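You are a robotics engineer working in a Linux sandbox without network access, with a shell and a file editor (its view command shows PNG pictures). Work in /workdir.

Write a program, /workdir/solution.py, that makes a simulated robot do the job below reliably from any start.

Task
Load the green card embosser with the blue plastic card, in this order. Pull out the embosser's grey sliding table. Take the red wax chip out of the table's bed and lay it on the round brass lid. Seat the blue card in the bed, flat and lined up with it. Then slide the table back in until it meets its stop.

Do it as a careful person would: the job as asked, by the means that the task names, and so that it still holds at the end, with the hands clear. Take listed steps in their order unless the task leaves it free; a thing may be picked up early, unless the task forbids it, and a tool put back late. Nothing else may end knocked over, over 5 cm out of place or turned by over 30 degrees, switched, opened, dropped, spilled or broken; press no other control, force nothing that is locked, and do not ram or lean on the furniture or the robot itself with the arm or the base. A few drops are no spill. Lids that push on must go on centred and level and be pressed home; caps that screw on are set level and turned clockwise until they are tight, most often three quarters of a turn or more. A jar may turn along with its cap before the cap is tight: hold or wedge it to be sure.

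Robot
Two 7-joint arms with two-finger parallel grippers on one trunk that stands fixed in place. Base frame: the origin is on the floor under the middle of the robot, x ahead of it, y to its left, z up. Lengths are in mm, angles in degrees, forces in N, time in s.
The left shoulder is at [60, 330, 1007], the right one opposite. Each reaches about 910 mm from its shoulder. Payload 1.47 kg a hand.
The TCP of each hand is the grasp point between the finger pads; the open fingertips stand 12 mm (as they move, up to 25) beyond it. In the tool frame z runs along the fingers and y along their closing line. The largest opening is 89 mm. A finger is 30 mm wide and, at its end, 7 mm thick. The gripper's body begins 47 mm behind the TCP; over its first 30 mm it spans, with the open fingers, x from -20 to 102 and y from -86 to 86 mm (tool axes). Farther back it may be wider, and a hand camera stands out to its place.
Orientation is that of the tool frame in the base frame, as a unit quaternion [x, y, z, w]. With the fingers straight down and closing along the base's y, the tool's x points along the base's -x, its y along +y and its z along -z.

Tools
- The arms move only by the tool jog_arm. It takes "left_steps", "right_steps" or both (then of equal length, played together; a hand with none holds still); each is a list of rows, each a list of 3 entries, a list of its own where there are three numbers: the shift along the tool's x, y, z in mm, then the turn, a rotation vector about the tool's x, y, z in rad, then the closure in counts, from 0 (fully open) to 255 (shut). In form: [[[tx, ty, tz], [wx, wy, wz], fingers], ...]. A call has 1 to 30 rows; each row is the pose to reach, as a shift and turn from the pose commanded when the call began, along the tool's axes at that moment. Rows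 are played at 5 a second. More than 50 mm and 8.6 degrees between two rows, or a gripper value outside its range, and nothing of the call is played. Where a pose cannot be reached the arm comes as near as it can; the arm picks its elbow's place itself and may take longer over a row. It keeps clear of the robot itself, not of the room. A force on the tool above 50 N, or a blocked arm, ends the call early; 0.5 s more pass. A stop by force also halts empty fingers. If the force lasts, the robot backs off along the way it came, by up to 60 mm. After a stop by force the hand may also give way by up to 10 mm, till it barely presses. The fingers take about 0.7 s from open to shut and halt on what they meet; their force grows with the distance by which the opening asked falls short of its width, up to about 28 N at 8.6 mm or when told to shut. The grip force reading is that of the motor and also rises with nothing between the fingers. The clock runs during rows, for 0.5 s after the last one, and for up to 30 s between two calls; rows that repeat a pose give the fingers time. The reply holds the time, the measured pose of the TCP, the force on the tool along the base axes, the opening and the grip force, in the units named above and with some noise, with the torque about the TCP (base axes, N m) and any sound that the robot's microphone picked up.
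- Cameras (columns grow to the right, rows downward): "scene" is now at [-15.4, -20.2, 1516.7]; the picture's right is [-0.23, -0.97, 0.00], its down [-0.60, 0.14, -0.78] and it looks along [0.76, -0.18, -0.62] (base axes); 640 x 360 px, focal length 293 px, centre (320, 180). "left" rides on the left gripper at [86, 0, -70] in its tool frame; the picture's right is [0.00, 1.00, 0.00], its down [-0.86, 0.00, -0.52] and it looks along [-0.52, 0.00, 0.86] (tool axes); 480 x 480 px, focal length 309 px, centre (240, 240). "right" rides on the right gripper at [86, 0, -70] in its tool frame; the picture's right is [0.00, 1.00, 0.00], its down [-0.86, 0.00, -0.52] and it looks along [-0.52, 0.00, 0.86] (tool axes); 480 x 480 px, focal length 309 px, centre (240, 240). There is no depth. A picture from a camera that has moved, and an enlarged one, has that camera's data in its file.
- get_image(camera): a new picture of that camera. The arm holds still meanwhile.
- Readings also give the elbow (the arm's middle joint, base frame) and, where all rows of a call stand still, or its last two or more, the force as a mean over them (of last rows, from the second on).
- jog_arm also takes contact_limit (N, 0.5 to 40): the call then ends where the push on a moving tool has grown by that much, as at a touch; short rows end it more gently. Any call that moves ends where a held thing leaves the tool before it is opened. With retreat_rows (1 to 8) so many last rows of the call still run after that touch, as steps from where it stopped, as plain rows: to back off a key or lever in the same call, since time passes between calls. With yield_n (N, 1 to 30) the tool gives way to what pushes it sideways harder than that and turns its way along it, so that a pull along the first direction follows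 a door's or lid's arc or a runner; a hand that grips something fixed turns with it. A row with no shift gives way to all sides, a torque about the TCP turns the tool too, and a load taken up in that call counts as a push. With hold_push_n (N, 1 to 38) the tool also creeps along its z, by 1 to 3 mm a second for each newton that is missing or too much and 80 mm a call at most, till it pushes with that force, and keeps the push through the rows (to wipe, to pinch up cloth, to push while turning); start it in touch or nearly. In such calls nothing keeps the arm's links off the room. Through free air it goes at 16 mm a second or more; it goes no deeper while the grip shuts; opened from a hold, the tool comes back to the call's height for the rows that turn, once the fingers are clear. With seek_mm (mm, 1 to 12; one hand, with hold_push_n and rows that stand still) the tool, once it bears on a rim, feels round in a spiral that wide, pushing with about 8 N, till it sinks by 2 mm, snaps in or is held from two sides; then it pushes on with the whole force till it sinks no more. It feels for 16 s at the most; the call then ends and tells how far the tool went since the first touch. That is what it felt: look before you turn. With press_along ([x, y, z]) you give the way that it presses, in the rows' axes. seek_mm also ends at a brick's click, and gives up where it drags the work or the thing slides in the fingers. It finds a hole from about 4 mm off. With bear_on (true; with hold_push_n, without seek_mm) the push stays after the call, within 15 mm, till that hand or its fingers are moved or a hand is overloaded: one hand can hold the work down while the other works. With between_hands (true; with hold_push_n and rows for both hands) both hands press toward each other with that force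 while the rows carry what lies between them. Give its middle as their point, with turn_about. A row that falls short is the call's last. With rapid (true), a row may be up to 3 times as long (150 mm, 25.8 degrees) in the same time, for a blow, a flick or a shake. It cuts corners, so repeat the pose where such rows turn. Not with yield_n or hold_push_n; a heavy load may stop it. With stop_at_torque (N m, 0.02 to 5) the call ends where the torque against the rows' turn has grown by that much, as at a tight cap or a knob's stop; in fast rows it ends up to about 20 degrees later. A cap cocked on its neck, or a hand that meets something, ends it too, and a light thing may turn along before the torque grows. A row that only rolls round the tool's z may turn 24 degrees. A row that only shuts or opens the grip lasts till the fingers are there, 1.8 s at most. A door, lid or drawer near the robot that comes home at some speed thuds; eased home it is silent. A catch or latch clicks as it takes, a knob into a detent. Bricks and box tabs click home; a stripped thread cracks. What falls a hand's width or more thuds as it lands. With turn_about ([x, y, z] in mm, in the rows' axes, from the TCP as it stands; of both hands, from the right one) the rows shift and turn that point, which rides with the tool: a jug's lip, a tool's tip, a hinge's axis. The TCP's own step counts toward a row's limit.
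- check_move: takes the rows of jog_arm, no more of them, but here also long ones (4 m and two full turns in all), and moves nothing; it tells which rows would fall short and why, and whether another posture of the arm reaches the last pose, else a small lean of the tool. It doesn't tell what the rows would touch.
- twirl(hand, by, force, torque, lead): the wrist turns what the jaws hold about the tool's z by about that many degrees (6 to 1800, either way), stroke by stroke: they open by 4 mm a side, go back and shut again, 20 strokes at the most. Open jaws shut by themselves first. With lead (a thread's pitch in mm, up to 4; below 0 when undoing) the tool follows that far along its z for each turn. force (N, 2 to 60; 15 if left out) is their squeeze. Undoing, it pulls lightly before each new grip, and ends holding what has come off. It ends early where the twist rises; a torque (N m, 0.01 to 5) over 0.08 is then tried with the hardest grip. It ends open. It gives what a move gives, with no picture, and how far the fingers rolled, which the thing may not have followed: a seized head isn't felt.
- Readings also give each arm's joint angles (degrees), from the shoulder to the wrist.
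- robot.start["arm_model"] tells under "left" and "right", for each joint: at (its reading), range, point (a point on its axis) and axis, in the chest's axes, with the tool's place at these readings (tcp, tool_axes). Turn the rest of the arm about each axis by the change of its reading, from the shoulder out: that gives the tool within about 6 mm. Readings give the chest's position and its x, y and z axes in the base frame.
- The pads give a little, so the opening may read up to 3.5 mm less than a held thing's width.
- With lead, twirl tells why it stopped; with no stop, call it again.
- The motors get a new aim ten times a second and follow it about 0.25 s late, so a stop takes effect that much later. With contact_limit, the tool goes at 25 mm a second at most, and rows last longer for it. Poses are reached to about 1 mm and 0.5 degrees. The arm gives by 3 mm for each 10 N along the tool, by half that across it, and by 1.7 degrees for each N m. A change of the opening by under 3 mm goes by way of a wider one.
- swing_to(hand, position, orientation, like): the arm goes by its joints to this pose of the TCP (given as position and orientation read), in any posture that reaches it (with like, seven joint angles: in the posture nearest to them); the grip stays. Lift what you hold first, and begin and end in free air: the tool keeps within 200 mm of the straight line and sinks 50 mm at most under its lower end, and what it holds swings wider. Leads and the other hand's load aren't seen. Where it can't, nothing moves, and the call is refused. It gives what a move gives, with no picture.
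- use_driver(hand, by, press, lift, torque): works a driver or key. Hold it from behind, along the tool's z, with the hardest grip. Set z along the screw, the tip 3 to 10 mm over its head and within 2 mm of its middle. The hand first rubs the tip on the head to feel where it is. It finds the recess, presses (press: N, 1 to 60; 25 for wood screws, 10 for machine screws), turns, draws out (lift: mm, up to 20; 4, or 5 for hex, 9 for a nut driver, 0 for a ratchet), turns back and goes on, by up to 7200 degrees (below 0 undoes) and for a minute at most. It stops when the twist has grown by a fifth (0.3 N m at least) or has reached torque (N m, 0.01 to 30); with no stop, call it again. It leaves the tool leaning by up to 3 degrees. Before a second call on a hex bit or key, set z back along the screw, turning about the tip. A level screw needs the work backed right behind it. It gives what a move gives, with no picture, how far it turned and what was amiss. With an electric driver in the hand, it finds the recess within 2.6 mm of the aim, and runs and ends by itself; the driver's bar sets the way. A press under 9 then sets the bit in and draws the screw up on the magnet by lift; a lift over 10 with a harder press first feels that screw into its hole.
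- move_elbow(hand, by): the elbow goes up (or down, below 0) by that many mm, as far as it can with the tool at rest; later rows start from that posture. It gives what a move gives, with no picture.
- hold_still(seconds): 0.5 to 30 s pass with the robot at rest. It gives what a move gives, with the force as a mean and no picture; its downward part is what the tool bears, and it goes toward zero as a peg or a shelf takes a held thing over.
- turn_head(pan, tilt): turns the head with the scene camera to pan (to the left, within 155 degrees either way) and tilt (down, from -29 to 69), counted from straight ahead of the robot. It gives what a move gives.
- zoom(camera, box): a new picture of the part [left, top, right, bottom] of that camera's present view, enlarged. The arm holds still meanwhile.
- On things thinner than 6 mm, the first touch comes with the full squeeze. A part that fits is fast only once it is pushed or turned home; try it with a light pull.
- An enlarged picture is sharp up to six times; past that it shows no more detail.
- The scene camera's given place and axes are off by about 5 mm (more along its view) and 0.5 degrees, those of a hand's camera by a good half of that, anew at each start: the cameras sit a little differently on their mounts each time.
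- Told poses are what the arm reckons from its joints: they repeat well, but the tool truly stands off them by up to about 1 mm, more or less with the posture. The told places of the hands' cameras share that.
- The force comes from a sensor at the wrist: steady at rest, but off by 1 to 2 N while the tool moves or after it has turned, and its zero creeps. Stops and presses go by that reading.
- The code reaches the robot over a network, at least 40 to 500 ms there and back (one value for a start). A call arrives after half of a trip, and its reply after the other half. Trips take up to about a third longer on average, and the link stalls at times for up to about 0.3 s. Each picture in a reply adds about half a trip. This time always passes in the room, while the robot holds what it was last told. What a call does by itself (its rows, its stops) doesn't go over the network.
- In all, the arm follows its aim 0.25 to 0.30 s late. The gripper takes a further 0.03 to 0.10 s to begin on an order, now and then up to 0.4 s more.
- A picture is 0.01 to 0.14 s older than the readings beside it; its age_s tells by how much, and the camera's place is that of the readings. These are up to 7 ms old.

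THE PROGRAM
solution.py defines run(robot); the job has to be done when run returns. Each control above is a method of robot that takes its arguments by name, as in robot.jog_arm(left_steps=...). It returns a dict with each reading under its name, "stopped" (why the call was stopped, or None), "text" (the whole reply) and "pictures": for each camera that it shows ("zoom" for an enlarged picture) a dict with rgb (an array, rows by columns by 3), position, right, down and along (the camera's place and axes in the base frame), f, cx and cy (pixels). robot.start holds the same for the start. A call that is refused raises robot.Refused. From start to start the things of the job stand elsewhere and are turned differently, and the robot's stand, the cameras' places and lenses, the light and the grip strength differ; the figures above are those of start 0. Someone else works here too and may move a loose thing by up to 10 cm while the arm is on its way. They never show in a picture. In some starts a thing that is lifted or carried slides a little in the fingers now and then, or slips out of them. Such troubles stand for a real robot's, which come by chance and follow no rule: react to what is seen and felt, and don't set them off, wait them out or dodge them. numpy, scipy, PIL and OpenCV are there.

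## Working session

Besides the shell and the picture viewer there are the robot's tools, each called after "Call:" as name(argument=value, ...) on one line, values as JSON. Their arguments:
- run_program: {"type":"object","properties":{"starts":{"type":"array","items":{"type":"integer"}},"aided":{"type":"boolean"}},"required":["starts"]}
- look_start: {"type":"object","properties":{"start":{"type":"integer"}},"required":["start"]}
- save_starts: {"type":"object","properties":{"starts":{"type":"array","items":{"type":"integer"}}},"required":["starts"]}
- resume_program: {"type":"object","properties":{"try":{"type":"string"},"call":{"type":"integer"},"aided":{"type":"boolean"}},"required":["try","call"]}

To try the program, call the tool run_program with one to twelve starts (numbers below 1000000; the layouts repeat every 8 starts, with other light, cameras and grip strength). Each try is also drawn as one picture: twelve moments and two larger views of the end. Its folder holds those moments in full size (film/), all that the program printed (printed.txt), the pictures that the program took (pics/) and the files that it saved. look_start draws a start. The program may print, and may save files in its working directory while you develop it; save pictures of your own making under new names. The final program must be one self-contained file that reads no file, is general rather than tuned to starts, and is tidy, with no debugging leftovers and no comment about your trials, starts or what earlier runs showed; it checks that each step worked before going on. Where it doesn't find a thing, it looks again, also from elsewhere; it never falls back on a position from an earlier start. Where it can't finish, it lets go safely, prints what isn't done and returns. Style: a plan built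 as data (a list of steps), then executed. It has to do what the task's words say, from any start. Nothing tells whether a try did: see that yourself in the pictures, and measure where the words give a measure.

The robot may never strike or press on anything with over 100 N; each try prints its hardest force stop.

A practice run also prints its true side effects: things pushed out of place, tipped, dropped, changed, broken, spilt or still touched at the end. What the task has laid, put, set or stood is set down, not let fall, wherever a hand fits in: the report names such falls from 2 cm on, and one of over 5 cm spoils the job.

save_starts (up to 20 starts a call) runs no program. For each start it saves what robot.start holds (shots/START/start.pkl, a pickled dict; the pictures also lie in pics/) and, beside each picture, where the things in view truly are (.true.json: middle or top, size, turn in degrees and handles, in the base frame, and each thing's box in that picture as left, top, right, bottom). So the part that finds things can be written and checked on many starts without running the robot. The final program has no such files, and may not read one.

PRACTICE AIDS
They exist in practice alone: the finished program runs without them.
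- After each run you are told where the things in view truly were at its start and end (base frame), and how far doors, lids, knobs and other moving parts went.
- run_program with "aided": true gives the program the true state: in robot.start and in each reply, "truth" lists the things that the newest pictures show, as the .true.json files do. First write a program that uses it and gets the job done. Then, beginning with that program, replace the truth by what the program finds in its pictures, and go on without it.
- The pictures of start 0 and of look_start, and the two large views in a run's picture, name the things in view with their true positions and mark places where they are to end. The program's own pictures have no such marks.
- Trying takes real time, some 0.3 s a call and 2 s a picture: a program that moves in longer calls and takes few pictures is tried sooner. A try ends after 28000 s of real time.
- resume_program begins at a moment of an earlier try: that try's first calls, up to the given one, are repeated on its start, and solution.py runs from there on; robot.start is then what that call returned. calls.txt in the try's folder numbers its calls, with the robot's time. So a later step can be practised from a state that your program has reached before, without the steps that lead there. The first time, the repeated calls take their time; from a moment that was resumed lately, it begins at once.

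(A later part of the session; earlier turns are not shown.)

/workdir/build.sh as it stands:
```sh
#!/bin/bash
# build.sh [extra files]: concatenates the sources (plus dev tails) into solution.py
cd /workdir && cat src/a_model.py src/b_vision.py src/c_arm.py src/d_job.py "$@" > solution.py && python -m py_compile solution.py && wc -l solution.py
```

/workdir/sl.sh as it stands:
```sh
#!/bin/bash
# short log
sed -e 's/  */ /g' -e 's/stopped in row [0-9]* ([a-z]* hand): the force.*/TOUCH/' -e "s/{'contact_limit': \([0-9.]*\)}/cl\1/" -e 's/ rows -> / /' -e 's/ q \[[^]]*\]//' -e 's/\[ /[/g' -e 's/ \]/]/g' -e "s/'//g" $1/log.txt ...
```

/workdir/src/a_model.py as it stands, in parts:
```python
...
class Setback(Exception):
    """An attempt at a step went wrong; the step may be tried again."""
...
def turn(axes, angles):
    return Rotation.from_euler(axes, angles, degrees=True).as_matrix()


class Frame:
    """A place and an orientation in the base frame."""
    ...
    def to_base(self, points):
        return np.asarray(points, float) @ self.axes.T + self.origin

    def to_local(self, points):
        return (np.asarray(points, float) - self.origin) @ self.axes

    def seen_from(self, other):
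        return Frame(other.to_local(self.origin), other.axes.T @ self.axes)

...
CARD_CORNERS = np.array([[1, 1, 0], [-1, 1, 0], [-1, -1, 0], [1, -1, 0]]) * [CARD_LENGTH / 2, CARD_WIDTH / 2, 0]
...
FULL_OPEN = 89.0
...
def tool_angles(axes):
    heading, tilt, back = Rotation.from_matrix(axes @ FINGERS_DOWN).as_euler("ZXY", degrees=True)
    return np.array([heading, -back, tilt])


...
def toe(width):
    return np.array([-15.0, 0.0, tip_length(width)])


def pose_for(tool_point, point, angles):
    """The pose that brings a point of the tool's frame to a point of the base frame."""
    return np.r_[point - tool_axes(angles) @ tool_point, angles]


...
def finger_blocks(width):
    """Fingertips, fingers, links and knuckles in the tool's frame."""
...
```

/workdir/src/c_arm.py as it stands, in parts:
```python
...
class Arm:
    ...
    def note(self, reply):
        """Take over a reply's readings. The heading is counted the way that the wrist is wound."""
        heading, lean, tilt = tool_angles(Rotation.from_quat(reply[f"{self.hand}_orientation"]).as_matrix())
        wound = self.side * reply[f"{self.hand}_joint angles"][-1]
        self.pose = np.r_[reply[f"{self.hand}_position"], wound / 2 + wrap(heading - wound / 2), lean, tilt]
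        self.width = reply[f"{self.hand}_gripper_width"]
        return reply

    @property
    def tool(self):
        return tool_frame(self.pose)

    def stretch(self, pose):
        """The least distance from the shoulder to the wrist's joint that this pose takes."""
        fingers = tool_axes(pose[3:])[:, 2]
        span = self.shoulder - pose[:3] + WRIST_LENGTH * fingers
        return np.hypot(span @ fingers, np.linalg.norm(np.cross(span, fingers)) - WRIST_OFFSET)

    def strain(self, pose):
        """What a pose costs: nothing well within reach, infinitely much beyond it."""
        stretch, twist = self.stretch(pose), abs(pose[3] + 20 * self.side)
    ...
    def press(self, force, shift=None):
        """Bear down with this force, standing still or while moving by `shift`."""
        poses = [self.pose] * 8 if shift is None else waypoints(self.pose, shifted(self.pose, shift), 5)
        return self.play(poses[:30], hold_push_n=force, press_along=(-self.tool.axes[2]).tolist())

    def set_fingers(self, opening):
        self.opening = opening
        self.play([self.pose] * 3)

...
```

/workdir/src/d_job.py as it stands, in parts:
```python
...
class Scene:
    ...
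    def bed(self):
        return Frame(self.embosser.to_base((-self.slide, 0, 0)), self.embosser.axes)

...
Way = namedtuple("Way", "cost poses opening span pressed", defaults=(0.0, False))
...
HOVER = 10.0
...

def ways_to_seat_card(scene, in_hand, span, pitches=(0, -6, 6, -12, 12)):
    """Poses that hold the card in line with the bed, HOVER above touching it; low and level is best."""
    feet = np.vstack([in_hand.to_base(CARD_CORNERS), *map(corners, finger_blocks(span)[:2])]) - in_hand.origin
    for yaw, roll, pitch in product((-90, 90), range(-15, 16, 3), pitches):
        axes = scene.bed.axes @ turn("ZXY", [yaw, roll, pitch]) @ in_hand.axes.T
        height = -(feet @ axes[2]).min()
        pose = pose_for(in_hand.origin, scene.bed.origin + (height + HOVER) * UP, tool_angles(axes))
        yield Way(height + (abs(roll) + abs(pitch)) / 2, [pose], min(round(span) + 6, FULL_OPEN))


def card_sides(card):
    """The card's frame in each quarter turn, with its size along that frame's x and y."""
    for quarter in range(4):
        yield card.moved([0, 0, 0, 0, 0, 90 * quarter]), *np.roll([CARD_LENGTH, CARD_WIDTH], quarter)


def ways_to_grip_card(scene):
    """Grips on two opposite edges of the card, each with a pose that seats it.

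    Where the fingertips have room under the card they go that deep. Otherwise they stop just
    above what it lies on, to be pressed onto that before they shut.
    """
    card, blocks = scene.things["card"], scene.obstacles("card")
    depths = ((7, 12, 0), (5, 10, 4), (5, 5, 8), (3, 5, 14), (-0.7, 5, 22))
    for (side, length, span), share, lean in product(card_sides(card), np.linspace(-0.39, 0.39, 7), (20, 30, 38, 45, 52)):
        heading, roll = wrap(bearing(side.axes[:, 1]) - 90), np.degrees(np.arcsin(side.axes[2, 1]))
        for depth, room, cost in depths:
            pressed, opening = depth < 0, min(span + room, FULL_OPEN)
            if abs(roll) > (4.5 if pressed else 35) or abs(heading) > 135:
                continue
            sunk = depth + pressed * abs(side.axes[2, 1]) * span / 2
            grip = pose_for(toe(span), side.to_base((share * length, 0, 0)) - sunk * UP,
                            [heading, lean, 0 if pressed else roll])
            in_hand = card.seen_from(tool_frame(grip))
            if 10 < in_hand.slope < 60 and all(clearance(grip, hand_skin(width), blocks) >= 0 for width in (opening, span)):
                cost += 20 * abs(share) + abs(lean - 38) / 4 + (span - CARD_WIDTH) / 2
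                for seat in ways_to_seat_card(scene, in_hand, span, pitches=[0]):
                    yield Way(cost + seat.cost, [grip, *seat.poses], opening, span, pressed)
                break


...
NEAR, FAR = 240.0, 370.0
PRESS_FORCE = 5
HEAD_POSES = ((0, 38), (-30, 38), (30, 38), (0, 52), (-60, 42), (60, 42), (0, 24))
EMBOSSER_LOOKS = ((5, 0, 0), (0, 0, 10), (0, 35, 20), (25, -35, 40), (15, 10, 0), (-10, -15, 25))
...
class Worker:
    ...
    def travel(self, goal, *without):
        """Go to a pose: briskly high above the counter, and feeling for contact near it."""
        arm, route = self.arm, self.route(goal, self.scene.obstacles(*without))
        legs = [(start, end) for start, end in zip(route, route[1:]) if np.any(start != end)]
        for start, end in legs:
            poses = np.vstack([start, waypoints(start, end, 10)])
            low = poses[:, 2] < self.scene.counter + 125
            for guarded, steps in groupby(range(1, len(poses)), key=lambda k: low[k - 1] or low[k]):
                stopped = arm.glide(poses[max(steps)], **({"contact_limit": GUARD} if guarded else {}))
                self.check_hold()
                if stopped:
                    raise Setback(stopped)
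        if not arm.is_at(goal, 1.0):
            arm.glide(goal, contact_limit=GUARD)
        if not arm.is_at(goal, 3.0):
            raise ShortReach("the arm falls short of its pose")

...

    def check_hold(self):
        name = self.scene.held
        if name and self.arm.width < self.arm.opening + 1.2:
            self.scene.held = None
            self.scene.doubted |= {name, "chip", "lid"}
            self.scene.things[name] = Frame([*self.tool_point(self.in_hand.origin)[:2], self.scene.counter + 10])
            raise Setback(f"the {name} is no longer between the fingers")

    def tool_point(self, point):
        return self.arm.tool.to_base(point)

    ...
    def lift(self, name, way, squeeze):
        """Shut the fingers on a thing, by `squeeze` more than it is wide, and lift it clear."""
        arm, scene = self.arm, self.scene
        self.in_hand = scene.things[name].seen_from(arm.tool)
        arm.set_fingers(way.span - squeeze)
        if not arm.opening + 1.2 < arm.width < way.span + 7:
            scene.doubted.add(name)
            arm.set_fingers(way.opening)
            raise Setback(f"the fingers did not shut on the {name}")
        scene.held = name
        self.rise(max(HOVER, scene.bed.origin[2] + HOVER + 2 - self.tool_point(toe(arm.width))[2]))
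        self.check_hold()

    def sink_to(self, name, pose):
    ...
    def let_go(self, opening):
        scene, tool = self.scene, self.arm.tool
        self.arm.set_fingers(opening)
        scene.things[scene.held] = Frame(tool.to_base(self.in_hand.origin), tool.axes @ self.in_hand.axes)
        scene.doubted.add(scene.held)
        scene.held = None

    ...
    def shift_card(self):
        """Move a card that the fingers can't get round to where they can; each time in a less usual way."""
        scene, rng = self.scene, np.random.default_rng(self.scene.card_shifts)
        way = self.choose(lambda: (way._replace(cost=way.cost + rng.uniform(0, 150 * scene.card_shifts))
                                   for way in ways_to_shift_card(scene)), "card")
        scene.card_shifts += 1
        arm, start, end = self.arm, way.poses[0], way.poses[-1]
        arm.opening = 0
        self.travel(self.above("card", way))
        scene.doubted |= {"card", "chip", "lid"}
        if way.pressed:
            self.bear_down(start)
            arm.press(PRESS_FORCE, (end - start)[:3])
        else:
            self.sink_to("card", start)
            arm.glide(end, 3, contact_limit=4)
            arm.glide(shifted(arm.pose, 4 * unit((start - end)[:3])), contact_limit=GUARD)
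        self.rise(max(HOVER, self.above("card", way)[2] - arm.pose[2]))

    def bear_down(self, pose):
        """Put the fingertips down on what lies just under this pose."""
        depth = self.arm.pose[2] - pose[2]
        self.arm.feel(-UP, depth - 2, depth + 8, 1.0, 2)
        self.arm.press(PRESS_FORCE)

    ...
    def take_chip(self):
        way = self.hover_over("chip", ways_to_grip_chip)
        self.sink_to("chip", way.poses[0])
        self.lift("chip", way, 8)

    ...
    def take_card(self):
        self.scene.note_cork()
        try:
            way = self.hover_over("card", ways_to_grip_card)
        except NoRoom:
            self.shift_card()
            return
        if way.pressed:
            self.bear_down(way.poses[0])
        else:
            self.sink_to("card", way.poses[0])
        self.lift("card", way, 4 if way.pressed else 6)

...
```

Call:
run_program(starts=[21,23], aided=true)

```text
start 21: the program ran to its end; ended at 1004 s after 416 calls; force stops 0; side effects: none; picture: runs/019_start21/film.png
truly, at the start (base frame, mm): card embosser table middle [765.0, 120.0, 917.0], slid to 0.0 (shut 0.0, open 95.0); dye chip middle [770.0, 120.0, 930.0], turned 0.0 degrees; brass lid middle [610.0, -30.0, 905.0], turned 0.0 degrees; prepaid gift card middle [660.0, -130.0, 924.0], turned 0.0 degrees; card embosser bed top [770.0, 120.0, 924.0], turned -90.0 degrees; card embosser lever middle [769.0, 78.0, 1154.0], turned to -0.0 degrees (shut 0.0, open 60.0); blank gift card middle [620.0, 360.0, 900.0], turned -86.0 degrees
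truly, at the end (base frame, mm): card embosser table middle [765.0, 120.0, 917.0], slid to 0.0 (shut 0.0, open 95.0); dye chip middle [770.0, 120.0, 930.0], turned 0.0 degrees; brass lid middle [610.0, -30.0, 905.0], turned 0.0 degrees; prepaid gift card middle [621.0, 120.0, 900.0], turned -63.0 degrees; card embosser bed top [770.0, 120.0, 924.0], turned -90.0 degrees; card embosser ram middle [770.0, 120.0, 1003.0], slid to 0.0 (shut 0.0, open 35.0); card cupboard drawer middle [686.0, 87.0, 770.0], slid to 0.0 (shut 0.0, open 234.0); blank gift card middle [620.0, 360.0, 900.0], turned -86.0 degrees; blank gift card middle [710.0, 360.0, 900.0], turned -86.0 degrees; cork stopper middle [660.0, -130.0, 912.0], turned 0.0 degrees; card embosser lever middle [769.0, 78.0, 1154.0], turned to -0.0 degrees (shut 0.0, open 60.0); blank gift card middle [800.0, 360.0, 900.0], turned -86.0 degrees; jar labeller crank middle [686.0, -478.0, 978.0], turned to 0.0 degrees (shut 0.0, open 360.0); jar labeller chuck middle [720.0, -350.0, 957.0], turned to 0.0 degrees (shut 0.0, open 360.0); foil press power switch middle [716.0, 508.0, 936.0], turned to -22.0 degrees (shut -22.0, open 22.0); jar labeller wheel middle [795.0, -350.0, 1000.0], turned to -0.0 degrees (shut 0.0, open 360.0)
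truly, parts that move: card embosser table slides from 0 (shut) to 95 (open) mm: 0 at the start, 0 to 0 on the way, 0 at the end; card embosser lever turns from 0 (shut) to 60 (open) degrees: -0 at the start, -0 to -0 on the way, -0 at the end; foil press power switch turns from -22 (shut) to 22 (open) degrees: -22 at the start, -22 to -22 on the way, -22 at the end; foil press lever turns from 0 (shut) to 60 (open) degrees: -0 at the start, -0 to -0 on the way, -0 at the end; jar labeller crank turns from 0 (shut) to 360 (open) degrees: 0 at the start, 0 to 0 on the way, 0 at the end; jar labeller chuck turns from 0 (shut) to 360 (open) degrees: 0 at the start, 0 to 0 on the way, 0 at the end; jar labeller wheel turns from 0 (shut) to 360 (open) degrees: -0 at the start, -0 to -0 on the way, -0 at the end; card embosser ram slides from 0 (shut) to 35 (open) mm: 0 at the start, 0 to 0 on the way, 0 at the end
0 2.3 14 45 53.6 52.8 held
1 2.3 14 30 53.2 52.8 held
0 2.3 14 15 53.6 53.2 held
1 2.3 22 45 53.6 53.2 held
1 2.3 14 55 53.6 53.2 held
0 2.3 14 45 53.2 52.8 held
0 2.3 14 30 53.2 52.8 held
1 2.3 14 15 52.8 52.8 held
0 2.3 22 45 53.6 52.8 held
1 2.3 14 55 53.6 53.2 held
0 2.3 14 45 53.6 53.2 held
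0 2.3 14 30 53.2 52.8 held
0 2.3 14 15 52.8 52.8 held
0 2.3 22 45 53.6 52.8 held
0 2.3 14 55 53.6 53.2 held
0 2.3 14 45 53.6 52.8 held
0 2.3 14 30 53.2 52.8 held
0 2.3 14 15 52.8 52.8 held
1 2.3 22 45 53.6 53.2 held
0 2.3 14 55 53.6 53.2 held

start 23: the program ran to its end; ended at 913 s after 405 calls; force stops 0; side effects: none; picture: runs/019_start23/film.png
truly, at the start (base frame, mm): card embosser table middle [765.0, 120.0, 917.0], slid to 0.0 (shut 0.0, open 95.0); dye chip middle [770.0, 120.0, 930.0], turned 0.0 degrees; brass lid middle [610.0, -30.0, 905.0], turned 0.0 degrees; prepaid gift card middle [660.0, -130.0, 924.0], turned 0.0 degrees; card embosser bed top [770.0, 120.0, 924.0], turned -90.0 degrees; card embosser lever middle [769.0, 78.0, 1154.0], turned to -0.0 degrees (shut 0.0, open 60.0)
truly, at the end (base frame, mm): card embosser table middle [765.0, 120.0, 917.0], slid to 0.0 (shut 0.0, open 95.0); dye chip middle [770.0, 120.0, 930.0], turned 0.0 degrees; brass lid middle [610.0, -30.0, 905.0], turned 0.0 degrees; prepaid gift card middle [620.0, 117.0, 900.0], turned -93.0 degrees; card embosser bed top [770.0, 120.0, 924.0], turned -90.0 degrees; card embosser ram middle [770.0, 120.0, 1003.0], slid to 0.0 (shut 0.0, open 35.0); card cupboard drawer middle [686.0, 87.0, 770.0], slid to 0.0 (shut 0.0, open 234.0); blank gift card middle [620.0, 360.0, 900.0], turned -86.0 degrees; blank gift card middle [710.0, 360.0, 900.0], turned -86.0 degrees; cork stopper middle [660.0, -130.0, 912.0], turned 0.0 degrees; card embosser lever middle [769.0, 78.0, 1154.0], turned to -0.0 degrees (shut 0.0, open 60.0); blank gift card middle [800.0, 360.0, 900.0], turned -86.0 degrees; jar labeller crank middle [686.0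, -478.0, 978.0], turned to 0.0 degrees (shut 0.0, open 360.0); jar labeller chuck middle [720.0, -350.0, 957.0], turned to 0.0 degrees (shut 0.0, open 360.0); foil press power switch middle [716.0, 508.0, 936.0], turned to -22.0 degrees (shut -22.0, open 22.0); jar labeller wheel middle [795.0, -350.0, 1000.0], turned to -0.0 degrees (shut 0.0, open 360.0)
truly, parts that move: card embosser table slides from 0 (shut) to 95 (open) mm: 0 at the start, 0 to 0 on the way, 0 at the end; card embosser lever turns from 0 (shut) to 60 (open) degrees: -0 at the start, -0 to -0 on the way, -0 at the end; foil press power switch turns from -22 (shut) to 22 (open) degrees: -22 at the start, -22 to -22 on the way, -22 at the end; foil press lever turns from 0 (shut) to 60 (open) degrees: -0 at the start, -0 to -0 on the way, -0 at the end; jar labeller crank turns from 0 (shut) to 360 (open) degrees: 0 at the start, 0 to 0 on the way, 0 at the end; jar labeller chuck turns from 0 (shut) to 360 (open) degrees: 0 at the start, 0 to 0 on the way, 0 at the end; jar labeller wheel turns from 0 (shut) to 360 (open) degrees: -0 at the start, -0 to -0 on the way, -0 at the end; jar labeller fork slides from 0 (shut) to 8 (open) mm: -0 at the start, -0 to -0 on the way, -0 at the end
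0 2.3 14 45 53.7 53.0 held
0 2.3 14 30 53.0 51.3 lost 4
0 2.3 14 15 53.0 51.7 lost 4
0 2.3 22 45 54.7 52.0 never
0 2.3 14 55 54.1 53.7 held
0 2.3 14 45 53.7 53.0 held
1 2.3 14 30 53.0 52.7 held
0 2.3 14 15 53.7 51.3 lost 1
0 2.3 22 45 55.1 53.0 held
0 2.3 14 55 54.1 52.0 lost 1
0 2.3 14 45 53.0 53.0 held
0 2.3 14 30 53.7 51.3 lost 3
0 2.3 14 15 53.0 52.7 held
0 2.3 22 45 55.1 53.0 held
0 2.3 14 55 53.7 53.7 held
0 2.3 14 45 53.7 51.3 lost 3
0 2.3 14 30 53.0 51.3 lost 3
0 2.3 14 15 53.7 52.7 held
1 2.3 22 45 55.8 53.0 held
1 2.3 14 55 53.7 53.0 held
```

```bash
cd /workdir && python - <<'E'
p='src/d_job.py'; s=open(p).read()
def rep(a,b):
    global s
    assert s.count(a)==1,a
    s=s.replace(a,b)
rep("""    def check_hold(self):
        name = self.scene.held
        if name and self.arm.width < self.arm.opening + 1.2:
            self.scene.held = None
            self.scene.doubted |= {name, "chip", "lid"}
            self.scene.things[name] = Frame([*self.tool_point(self.in_hand.origin)[:2], self.scene.counter + 10])
            raise Setback(f"the {name} is no longer between the fingers")
""","""    def check_hold(self, seen_fallen=False):
        arm, scene, name = self.arm, self.scene, self.scene.held
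        if name and (seen_fallen or not arm.holds):
            self.let_go(arm.width + 8)
            scene.doubted |= {"chip", "lid"}
            scene.things[name] = Frame([*scene.things[name].origin[:2], scene.counter + 10])
            raise Setback(f"the {name} is no longer between the fingers")
""")
rep("if not arm.opening + 1.2 < arm.width < way.span + 7:","if not arm.holds or arm.width > way.span + 7:")
rep("""        self.check_hold()
        if card is not None and np.linalg.norm(card.origin - tool.to_base(self.in_hand.origin)) < 35:
            self.in_hand = card.seen_from(self.arm.tool)
""","""        if card is not None and np.linalg.norm(card.origin - tool.to_base(self.in_hand.origin)) < 45:
            self.in_hand = card.seen_from(tool)
        self.check_hold(seen_fallen=self.in_hand.to_local(toe(self.arm.width))[2] > 6)
""")
rep("PRESS_FORCE = 5\n","WIPE_FORCE, PINCH_FORCE = 5, 14\n")
rep("""            self.bear_down(start)
            arm.press(PRESS_FORCE, (end - start)[:3])""","""            self.bear_down(start, WIPE_FORCE)
            arm.press(WIPE_FORCE, (end - start)[:3])""")
rep("def bear_down(self, pose):","def bear_down(self, pose, force):")
rep("self.arm.press(PRESS_FORCE)","self.arm.press(force)")
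rep("""            self.bear_down(way.poses[0])
        else:
            self.sink_to("card", way.poses[0])
        self.lift("card", way, 4 if way.pressed else 6)""","""            # Only the fingers' very corners hold the card here; a hard squeeze would pop it out.
            self.bear_down(way.poses[0], PINCH_FORCE)
            self.lift("card", way, squeeze=2.3)
        else:
            self.sink_to("card", way.poses[0])
            self.lift("card", way, squeeze=6)""")
rep('self.lift("chip", way, 8)','self.lift("chip", way, squeeze=8)')
open(p,'w').write(s)
p='src/c_arm.py'; s=open(p).read()
rep("""    def stretch(self, pose):""","""    @property
    def holds(self):
        return self.width > self.opening + 0.7

    def stretch(self, pose):""")
rep("""        self.opening = opening
        self.play""","""        self.opening = min(opening, FULL_OPEN)
        self.play""")
open(p,'w').write(s)
E
python mktest.py 18:card:0.15:-4 19:card:0.4:-12 26:card:0.65:-20 27:card:0.8:-24 24:card:0.55:-16 32:card:1.0:-30 && ./build.sh src/z_dev.py src/z_test.py
```

```text
1514 solution.py
```

Call:
run_program(starts=[18,19,26,27,24,32], aided=true)

```text
start 18: the program ran to its end; ended at 263 s after 114 calls; force stops 0; side effects: none; picture: runs/020_start18/film.png
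truly, at the start (base frame, mm): card embosser table middle [865.0, 20.0, 917.0], slid to 0.0 (shut 0.0, open 95.0); dye chip middle [870.0, 20.0, 930.0], turned 0.0 degrees; brass lid middle [710.0, -130.0, 905.0], turned 0.0 degrees; prepaid gift card middle [760.0, -230.0, 924.0], turned 0.0 degrees; card embosser bed top [870.0, 20.0, 924.0], turned -90.0 degrees
truly, at the end (base frame, mm): card embosser table middle [865.0, 20.0, 917.0], slid to 0.0 (shut 0.0, open 95.0); dye chip middle [710.0, -129.0, 917.0], turned 0.0 degrees; brass lid middle [710.0, -130.0, 905.0], turned 0.0 degrees; prepaid gift card middle [872.0, 20.0, 924.0], turned 90.0 degrees; card embosser bed top [870.0, 20.0, 924.0], turned -90.0 degrees; blank gift card middle [720.0, 260.0, 900.0], turned -86.0 degrees
truly, parts that move: card embosser table slides from 0 (shut) to 95 (open) mm: 0 at the start, 0 to 95 on the way, 0 at the end; card embosser ram slides from 0 (shut) to 35 (open) mm: 0 at the start, 0 to 0 on the way, 0 at the end; card embosser lever turns from 0 (shut) to 60 (open) degrees: -0 at the start, -0 to -0 on the way, -0 at the end; card cupboard drawer slides from 0 (shut) to 234 (open) mm: 0 at the start, 0 to 0 on the way, 0 at the end; foil press power switch turns from -22 (shut) to 22 (open) degrees: -22 at the start, -22 to -22 on the way, -22 at the end; jar labeller chuck turns from 0 (shut) to 360 (open) degrees: 0 at the start, 0 to 0 on the way, 0 at the end; jar labeller wheel turns from 0 (shut) to 360 (open) degrees: -0 at the start, -0 to -0 on the way, -0 at the end; jar labeller roller slides from 0 (shut) to 30 (open) mm: 0 at the start, 0 to 0 on the way, 0 at the end
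seat the card in the bed: the card is no longer between the fingers
seat the card in the bed: no pose of the hand is both clear and within reach
seat the card in the bed: no pose of the hand is both clear and within reach
seat the card in the bed: no pose of the hand is both clear and within reach
seat the card in the bed: no pose of the hand is both clear and within reach
seat the card in the bed: no pose of the hand is both clear and within reach
Done: the chip lies on the lid, the card is seated and the table is at its stop.

start 19: the program ran to its end; ended at 235 s after 109 calls; force stops 0; side effects: none; picture: runs/020_start19/film.png
truly, at the start (base frame, mm): card embosser table middle [865.0, 20.0, 917.0], slid to 0.0 (shut 0.0, open 95.0); dye chip middle [870.0, 20.0, 930.0], turned 0.0 degrees; brass lid middle [710.0, -130.0, 905.0], turned 0.0 degrees; prepaid gift card middle [760.0, -230.0, 924.0], turned 0.0 degrees; card embosser bed top [870.0, 20.0, 924.0], turned -90.0 degrees
truly, at the end (base frame, mm): card embosser table middle [865.0, 20.0, 917.0], slid to 0.1 (shut 0.0, open 95.0); dye chip middle [712.0, -122.0, 917.0], turned 0.0 degrees; brass lid middle [710.0, -130.0, 905.0], turned 0.0 degrees; prepaid gift card middle [869.0, 20.0, 924.0], turned 90.0 degrees; card embosser bed top [870.0, 20.0, 924.0], turned -90.0 degrees; blank gift card middle [720.0, 260.0, 900.0], turned -86.0 degrees
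truly, parts that move: card embosser table slides from 0 (shut) to 95 (open) mm: 0 at the start, 0 to 95 on the way, 0.1 at the end; card embosser ram slides from 0 (shut) to 35 (open) mm: 0 at the start, 0 to 0 on the way, 0 at the end; card embosser lever turns from 0 (shut) to 60 (open) degrees: -0 at the start, -0 to -0 on the way, -0 at the end; card cupboard drawer slides from 0 (shut) to 234 (open) mm: 0 at the start, 0 to 0 on the way, 0 at the end; foil press power switch turns from -22 (shut) to 22 (open) degrees: -22 at the start, -22 to -22 on the way, -22 at the end; jar labeller chuck turns from 0 (shut) to 360 (open) degrees: 0 at the start, 0 to 0 on the way, 0 at the end; jar labeller wheel turns from 0 (shut) to 360 (open) degrees: -0 at the start, -0 to -0 on the way, -0 at the end; jar labeller roller slides from 0 (shut) to 30 (open) mm: 0 at the start, 0 to 0 on the way, 0 at the end
lay the chip on the lid: the chip is no longer between the fingers
seat the card in the bed: the card is no longer between the fingers
Done: the chip lies on the lid, the card is seated and the table is at its stop.

start 26: the program ran to its end; ended at 285 s after 108 calls; force stops 0; side effects: none; picture: runs/020_start26/film.png
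truly, at the start (base frame, mm): card embosser table middle [865.0, 20.0, 917.0], slid to 0.0 (shut 0.0, open 95.0); dye chip middle [870.0, 20.0, 930.0], turned 0.0 degrees; brass lid middle [710.0, -130.0, 905.0], turned 0.0 degrees; prepaid gift card middle [760.0, -230.0, 924.0], turned 0.0 degrees; card embosser bed top [870.0, 20.0, 924.0], turned -90.0 degrees
truly, at the end (base frame, mm): card embosser table middle [865.0, 20.0, 917.0], slid to 0.1 (shut 0.0, open 95.0); dye chip middle [709.0, -130.0, 917.0], turned -1.0 degrees; brass lid middle [710.0, -130.0, 905.0], turned 0.0 degrees; prepaid gift card middle [871.0, 17.0, 924.0], turned 90.0 degrees; card embosser bed top [870.0, 20.0, 924.0], turned -90.0 degrees; blank gift card middle [720.0, 260.0, 900.0], turned -86.0 degrees
truly, parts that move: card embosser table slides from 0 (shut) to 95 (open) mm: 0 at the start, 0 to 95 on the way, 0.1 at the end; card embosser ram slides from 0 (shut) to 35 (open) mm: 0 at the start, 0 to 0 on the way, 0 at the end; card embosser lever turns from 0 (shut) to 60 (open) degrees: -0 at the start, -0 to -0 on the way, -0 at the end; card cupboard drawer slides from 0 (shut) to 234 (open) mm: 0 at the start, 0 to 0 on the way, 0 at the end; foil press power switch turns from -22 (shut) to 22 (open) degrees: -22 at the start, -22 to -22 on the way, -22 at the end; jar labeller chuck turns from 0 (shut) to 360 (open) degrees: 0 at the start, 0 to 0 on the way, 0 at the end; jar labeller wheel turns from 0 (shut) to 360 (open) degrees: -0 at the start, -0 to -0 on the way, -0 at the end; jar labeller roller slides from 0 (shut) to 30 (open) mm: 0 at the start, 0 to 0 on the way, 0 at the end
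seat the card in the bed: the card is no longer between the fingers
Done: the chip lies on the lid, the card is seated and the table is at its stop.

start 27: the program ran to its end; ended at 258 s after 111 calls; force stops 0; side effects: none; picture: runs/020_start27/film.png
truly, at the start (base frame, mm): card embosser table middle [865.0, 20.0, 917.0], slid to 0.0 (shut 0.0, open 95.0); dye chip middle [870.0, 20.0, 930.0], turned 0.0 degrees; brass lid middle [710.0, -130.0, 905.0], turned 0.0 degrees; prepaid gift card middle [760.0, -230.0, 924.0], turned 0.0 degrees; card embosser bed top [870.0, 20.0, 924.0], turned -90.0 degrees
truly, at the end (base frame, mm): card embosser table middle [865.0, 20.0, 917.0], slid to -0.0 (shut 0.0, open 95.0); dye chip middle [710.0, -128.0, 917.0], turned 0.0 degrees; brass lid middle [710.0, -130.0, 905.0], turned 0.0 degrees; prepaid gift card middle [870.0, 20.0, 924.0], turned 90.0 degrees; card embosser bed top [870.0, 20.0, 924.0], turned -90.0 degrees; blank gift card middle [720.0, 260.0, 900.0], turned -86.0 degrees
truly, parts that move: card embosser table slides from 0 (shut) to 95 (open) mm: 0 at the start, 0 to 95 on the way, -0 at the end; card embosser ram slides from 0 (shut) to 35 (open) mm: 0 at the start, 0 to 0 on the way, 0 at the end; card embosser lever turns from 0 (shut) to 60 (open) degrees: -0 at the start, -0 to -0 on the way, -0 at the end; card cupboard drawer slides from 0 (shut) to 234 (open) mm: 0 at the start, 0 to 0 on the way, 0 at the end; foil press power switch turns from -22 (shut) to 22 (open) degrees: -22 at the start, -22 to -22 on the way, -22 at the end; jar labeller chuck turns from 0 (shut) to 360 (open) degrees: 0 at the start, 0 to 0 on the way, 0 at the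 end; jar labeller wheel turns from 0 (shut) to 360 (open) degrees: -0 at the start, -0 to -0 on the way, -0 at the end; jar labeller roller slides from 0 (shut) to 30 (open) mm: 0 at the start, 0 to 0 on the way, 0 at the end
seat the card in the bed: the card is no longer between the fingers
Done: the chip lies on the lid, the card is seated and the table is at its stop.

start 24: the program ran to its end; ended at 220 s after 103 calls; force stops 0; side effects: none; picture: runs/020_start24/film.png
truly, at the start (base frame, mm): card embosser table middle [815.0, 170.0, 917.0], slid to 0.0 (shut 0.0, open 95.0); dye chip middle [820.0, 170.0, 930.0], turned 0.0 degrees; brass lid middle [660.0, 20.0, 905.0], turned 0.0 degrees; prepaid gift card middle [710.0, -80.0, 924.0], turned 0.0 degrees; card embosser bed top [820.0, 170.0, 924.0], turned -90.0 degrees
truly, at the end (base frame, mm): card embosser table middle [815.0, 170.0, 917.0], slid to -0.0 (shut 0.0, open 95.0); dye chip middle [660.0, 20.0, 917.0], turned 0.0 degrees; brass lid middle [660.0, 20.0, 905.0], turned 0.0 degrees; prepaid gift card middle [819.0, 170.0, 924.0], turned -90.0 degrees; card embosser bed top [820.0, 170.0, 924.0], turned -90.0 degrees; blank gift card middle [670.0, 410.0, 900.0], turned -86.0 degrees; jar labeller crank middle [736.0, -428.0, 978.0], turned to 0.0 degrees (shut 0.0, open 360.0); jar labeller chuck middle [770.0, -300.0, 957.0], turned to 0.0 degrees (shut 0.0, open 360.0); blank gift card middle [760.0, 410.0, 900.0], turned -86.0 degrees
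truly, parts that move: card embosser table slides from 0 (shut) to 95 (open) mm: 0 at the start, 0 to 95 on the way, -0 at the end; jar labeller crank turns from 0 (shut) to 360 (open) degrees: 0 at the start, 0 to 0 on the way, 0 at the end; jar labeller chuck turns from 0 (shut) to 360 (open) degrees: 0 at the start, 0 to 0 on the way, 0 at the end; card embosser ram slides from 0 (shut) to 35 (open) mm: 0 at the start, 0 to 0 on the way, 0 at the end; card embosser lever turns from 0 (shut) to 60 (open) degrees: -0 at the start, -0 to -0 on the way, -0 at the end; card cupboard drawer slides from 0 (shut) to 234 (open) mm: 0 at the start, 0 to 0 on the way, 0 at the end; foil press power switch turns from -22 (shut) to 22 (open) degrees: -22 at the start, -22 to -22 on the way, -22 at the end; jar labeller wheel turns from 0 (shut) to 360 (open) degrees: -0 at the start, -0 to -0 on the way, -0 at the end
seat the card in the bed: the card is no longer between the fingers
Done: the chip lies on the lid, the card is seated and the table is at its stop.

start 32: the program ran to its end; ended at 362 s after 151 calls; force stops 0; side effects: none; picture: runs/020_start32/film.png
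truly, at the start (base frame, mm): card embosser table middle [815.0, 170.0, 917.0], slid to 0.0 (shut 0.0, open 95.0); dye chip middle [820.0, 170.0, 930.0], turned 0.0 degrees; brass lid middle [660.0, 20.0, 905.0], turned 0.0 degrees; prepaid gift card middle [710.0, -80.0, 924.0], turned 0.0 degrees; card embosser bed top [820.0, 170.0, 924.0], turned -90.0 degrees
truly, at the end (base frame, mm): card embosser table middle [815.0, 170.0, 917.0], slid to -0.0 (shut 0.0, open 95.0); dye chip middle [662.0, 20.0, 917.0], turned 0.0 degrees; brass lid middle [660.0, 20.0, 905.0], turned 0.0 degrees; prepaid gift card middle [819.0, 169.0, 924.0], turned -90.0 degrees; card embosser bed top [820.0, 170.0, 924.0], turned -90.0 degrees; blank gift card middle [670.0, 410.0, 900.0], turned -86.0 degrees; jar labeller crank middle [736.0, -428.0, 978.0], turned to 0.0 degrees (shut 0.0, open 360.0); jar labeller chuck middle [770.0, -300.0, 957.0], turned to 0.0 degrees (shut 0.0, open 360.0); blank gift card middle [760.0, 410.0, 900.0], turned -86.0 degrees
truly, parts that move: card embosser table slides from 0 (shut) to 95 (open) mm: 0 at the start, 0 to 95 on the way, -0 at the end; jar labeller crank turns from 0 (shut) to 360 (open) degrees: 0 at the start, 0 to 0 on the way, 0 at the end; jar labeller chuck turns from 0 (shut) to 360 (open) degrees: 0 at the start, 0 to 0 on the way, 0 at the end; card embosser ram slides from 0 (shut) to 35 (open) mm: 0 at the start, 0 to 0 on the way, 0 at the end; card embosser lever turns from 0 (shut) to 60 (open) degrees: -0 at the start, -0 to -0 on the way, -0 at the end; card cupboard drawer slides from 0 (shut) to 234 (open) mm: 0 at the start, 0 to 0 on the way, 0 at the end; foil press power switch turns from -22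 (shut) to 22 (open) degrees: -22 at the start, -22 to -22 on the way, -22 at the end; jar labeller wheel turns from 0 (shut) to 360 (open) degrees: -0 at the start, -0 to -0 on the way, -0 at the end
seat the card in the bed: the card is no longer between the fingers
seat the card in the bed: the card does not lie flat and in line with the bed
Done: the chip lies on the lid, the card is seated and the table is at its stop.
```

```bash
cd /workdir && for s in 18 32; do echo "#### $s"; ./sl.sh runs/020_start$s 180 | sed -n '/TEST/,/slide the table/p' | grep "sight card\|True\|held\|hold_push\|drift\|best_way.*\], \[\|!!\|TOUCH" ; done
```

```text
#### 18
!! seat the card in the bed: the card is no longer between the fingers
 sight card [754.6 -188.1 900.5 11.8 0.4] TRUE ([755.0, -188.0, 900.0], 12.0, 0)
 best_way (right, 45.7, 59.0, True, [[785.6 -181.7 927.4 11.8 38. 0.], [767. 50.9 967.9 90. 38.3 -15.3]]) cpu 1.5
 drift (card, [0.3 -0.1 -0.], ([755.0, -188.0, 900.0], 12.0, 0)) cpu 0.0
74 r 17 [785.5 -182.2 925.2 12. 38. -0.] w 58.7 F [0.2, 0.2, 0.6] t 176.2 cl2 TOUCH
75 r 8 [785.8 -182. 924.8 11.8 38.9 -0.] w 60.4 F [-4.3, -2.0, 14.6] t 178.6 {hold_push_n: 14} 
 measure_held_card ([-40.1 -0.4 -1.], [754.1 -188.7 923.5], [11.8 0.4 1.1], TRUE, ([755.0, -188.0, 922.0], 11.0, 0)) cpu 0.7
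!! seat the card in the bed: no pose of the hand is both clear and within reach
 measure_held_card ([-40.1 -0.4 -1.], [754.2 -187.8 938.1], [11.8 0.4 1.1], TRUE, ([755.0, -188.0, 936.0], 11.0, 0)) cpu 0.6
!! seat the card in the bed: no pose of the hand is both clear and within reach
 measure_held_card ([-41.7 -0.3 1.2], [754.4 -188.3 935.3], [11.5 -1.3 1.8], TRUE, ([755.0, -188.0, 936.0], 11.0, 0)) cpu 0.5
!! seat the card in the bed: no pose of the hand is both clear and within reach
 measure_held_card ([-41.7 -0.3 1.2], [754.4 -188.3 935.2], [11.4 -0.9 1.7], TRUE, ([755.0, -188.0, 936.0], 11.0, 0)) cpu 0.6
!! seat the card in the bed: no pose of the hand is both clear and within reach
 measure_held_card ([-41.7 -0.3 1.2], [754.4 -188.4 935.2], [11.4 -0.6 1.5], TRUE, ([755.0, -188.0, 936.0], 11.0, 0)) cpu 0.5
!! seat the card in the bed: no pose of the hand is both clear and within reach
 measure_held_card ([-41.7 -0.2 1.3], [754.4 -188.5 935.2], [11.3 0.5 1.5], TRUE, ([755.0, -188.0, 936.0], 11.0, 0)) cpu 0.5
 measure_held_card ([-41.7 -0.2 1.3], [774.5 19.2 941.4], [89.7 -14.8 0.1], TRUE, ([775.0, 20.0, 943.0], 90.0, 15)) cpu 0.4
92 r 11 [766.6 50.8 957.1 90.7 39.4 -15.9] w 52.8 F [0.3, 0.3, 1.4] t 209.1 cl3 TOUCH
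 sight card [776. 19.8 924.9 90.1 1.] TRUE ([777.0, 20.0, 924.0], 90.0, 0)
#### 32
!! seat the card in the bed: the card is no longer between the fingers
 sight card False TRUE ([696.0, 170.0, 926.0], -90.0, 4)
 sight card [696.1 170.7 928.8 89.9 3.5] TRUE ([696.0, 170.0, 926.0], -90.0, 4)
 best_way (left, 24.7, 59.0, True, [[696.1 172.4 954.5 -90.2 38. 0.], [724.2 171.2 963.9 -89.8 36.6 3.2]]) cpu 1.6
 drift (card, [0.6 0.8 -0.], ([696.0, 170.0, 926.0], -90.0, 4)) cpu 0.0
77 l 22 [697.1 173.3 951.9 -90.1 38.1 -0.1] w 58.8 F [0.2, 0.0, 0.7] t 195.2 cl2 TOUCH
78 l 8 [700.1 172.2 949.1 -90. 38.4 1.6] w 60.7 F [3.7, -0.8, 13.0] t 197.8 {hold_push_n: 14} 
 measure_held_card ([-13. -0.5 19.8], [698.8 171.8 929.], [89.4 6.9 -0.2], TRUE, ([698.0, 170.0, 928.0], -91.0, 7)) cpu 0.2
 measure_held_card ([-13.1 -0.8 19.3], [726.1 169.4 939.6], [90.8 5.6 0.2], TRUE, ([725.0, 168.0, 939.0], -90.0, 6)) cpu 0.2
87 l 11 [723.9 171.4 953. -89.3 38.6 0.5] w 53.5 F [0.0, 0.1, 0.4] t 212.1 cl3 TOUCH
 sight card [721.3 168.6 927. 90.6 0.8] TRUE ([721.0, 168.0, 924.0], -90.0, 0)
!! seat the card in the bed: the card does not lie flat and in line with the bed
 best_way (left, 0.0, 26.0, False, [[642.6 169.6 943.6 -89.7 0. 32.], [638.6 169.6 943.6 -89.7 0. 32.]]) cpu 0.0
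105 l 30 [638.7 169.9 944. -89.6 0.4 32.3] w 12.0 F [0.3, -0.3, 0.4] t 254.1 cl8 TOUCH
 sight card [717.2 168.8 927.2 90.5 0.7] TRUE ([717.0, 168.0, 924.0], -90.0, 0)
 best_way (left, 38.2, 89.0, True, [[720.8 168.8 947.2 0.5 38. 0.], [729.3 169.9 956.2 0.3 38.2 0.7]]) cpu 1.1
 drift (card, [1. 1. -0.], ([717.0, 168.0, 924.0], -90.0, 0)) cpu 0.0
120 l 18 [721.3 170.1 945. 0.4 38.5 -0.2] w 88.8 F [0.1, 0.1, 0.2] t 286.1 cl2 TOUCH
121 l 8 [723.2 169.8 944.7 0.5 39.4 -0.2] w 89.3 F [-1.0, 1.9, 14.3] t 288.7 {hold_push_n: 14} 
 measure_held_card ([-15.1 -0.4 14.1], [718.9 170.9 925.8], [90.6 0.1 0.1], TRUE, ([718.0, 170.0, 925.0], -90.0, 0)) cpu 0.1
 measure_held_card ([-15.1 -0.2 14.2], [726.4 169.8 935.2], [90.1 0. -0.], TRUE, ([726.0, 169.0, 934.0], -90.0, 0)) cpu 0.2
129 l 11 [729.2 170.2 946.4 -0.3 38.4 -0.2] w 84.7 F [0.2, -0.2, 0.6] t 301.5 cl3 TOUCH
 sight card [726.2 169.7 926.3 90.1 0.5] TRUE ([726.0, 169.0, 924.0], -90.0, 0)
```

```bash
cd /workdir && python - <<'E'
p='src/d_job.py'; s=open(p).read()
def rep(a,b):
    global s
    assert s.count(a)==1,a
    s=s.replace(a,b)
a=s.index("def ways_to_seat_card"); b=s.index("def card_sides")
s=s[:a]+'''def ways_to_seat_card(scene, in_hand, span, most_roll=24, pitches=(0, -6, 6, -12, 12), spots=(0, -3, 3)):
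    """Poses that hold the card in line with the bed, HOVER above touching it; low and level is best."""
    feet = np.vstack([in_hand.to_base(CARD_CORNERS), *map(corners, finger_blocks(span)[:2])]) - in_hand.origin
    for yaw, roll, pitch in product((-90, 90), range(-most_roll, most_roll + 1, 3), pitches):
        axes = scene.bed.axes @ turn("ZXY", [yaw, roll, pitch]) @ in_hand.axes.T
        height = -(feet @ axes[2]).min()
        for x in spots:
            pose = pose_for(in_hand.origin, scene.bed.to_base((x, 0, height + HOVER)), tool_angles(axes))
            yield Way(height + (abs(roll) + abs(pitch)) / 2 + 3 * abs(x), [pose], min(round(span) + 6, FULL_OPEN))


'''+s[b:]
rep("ways_to_seat_card(scene, in_hand, span, pitches=[0])","ways_to_seat_card(scene, in_hand, span, most_roll=15, pitches=[0], spots=[0])")
open(p,'w').write(s)
E
python mktest.py 25:chip:0.4 28:chip:0.5 29:chip:0.73 34:chip:0.77 35:chip:0.44 && ./build.sh src/z_dev.py src/z_test.py
```

```text
1515 solution.py
```

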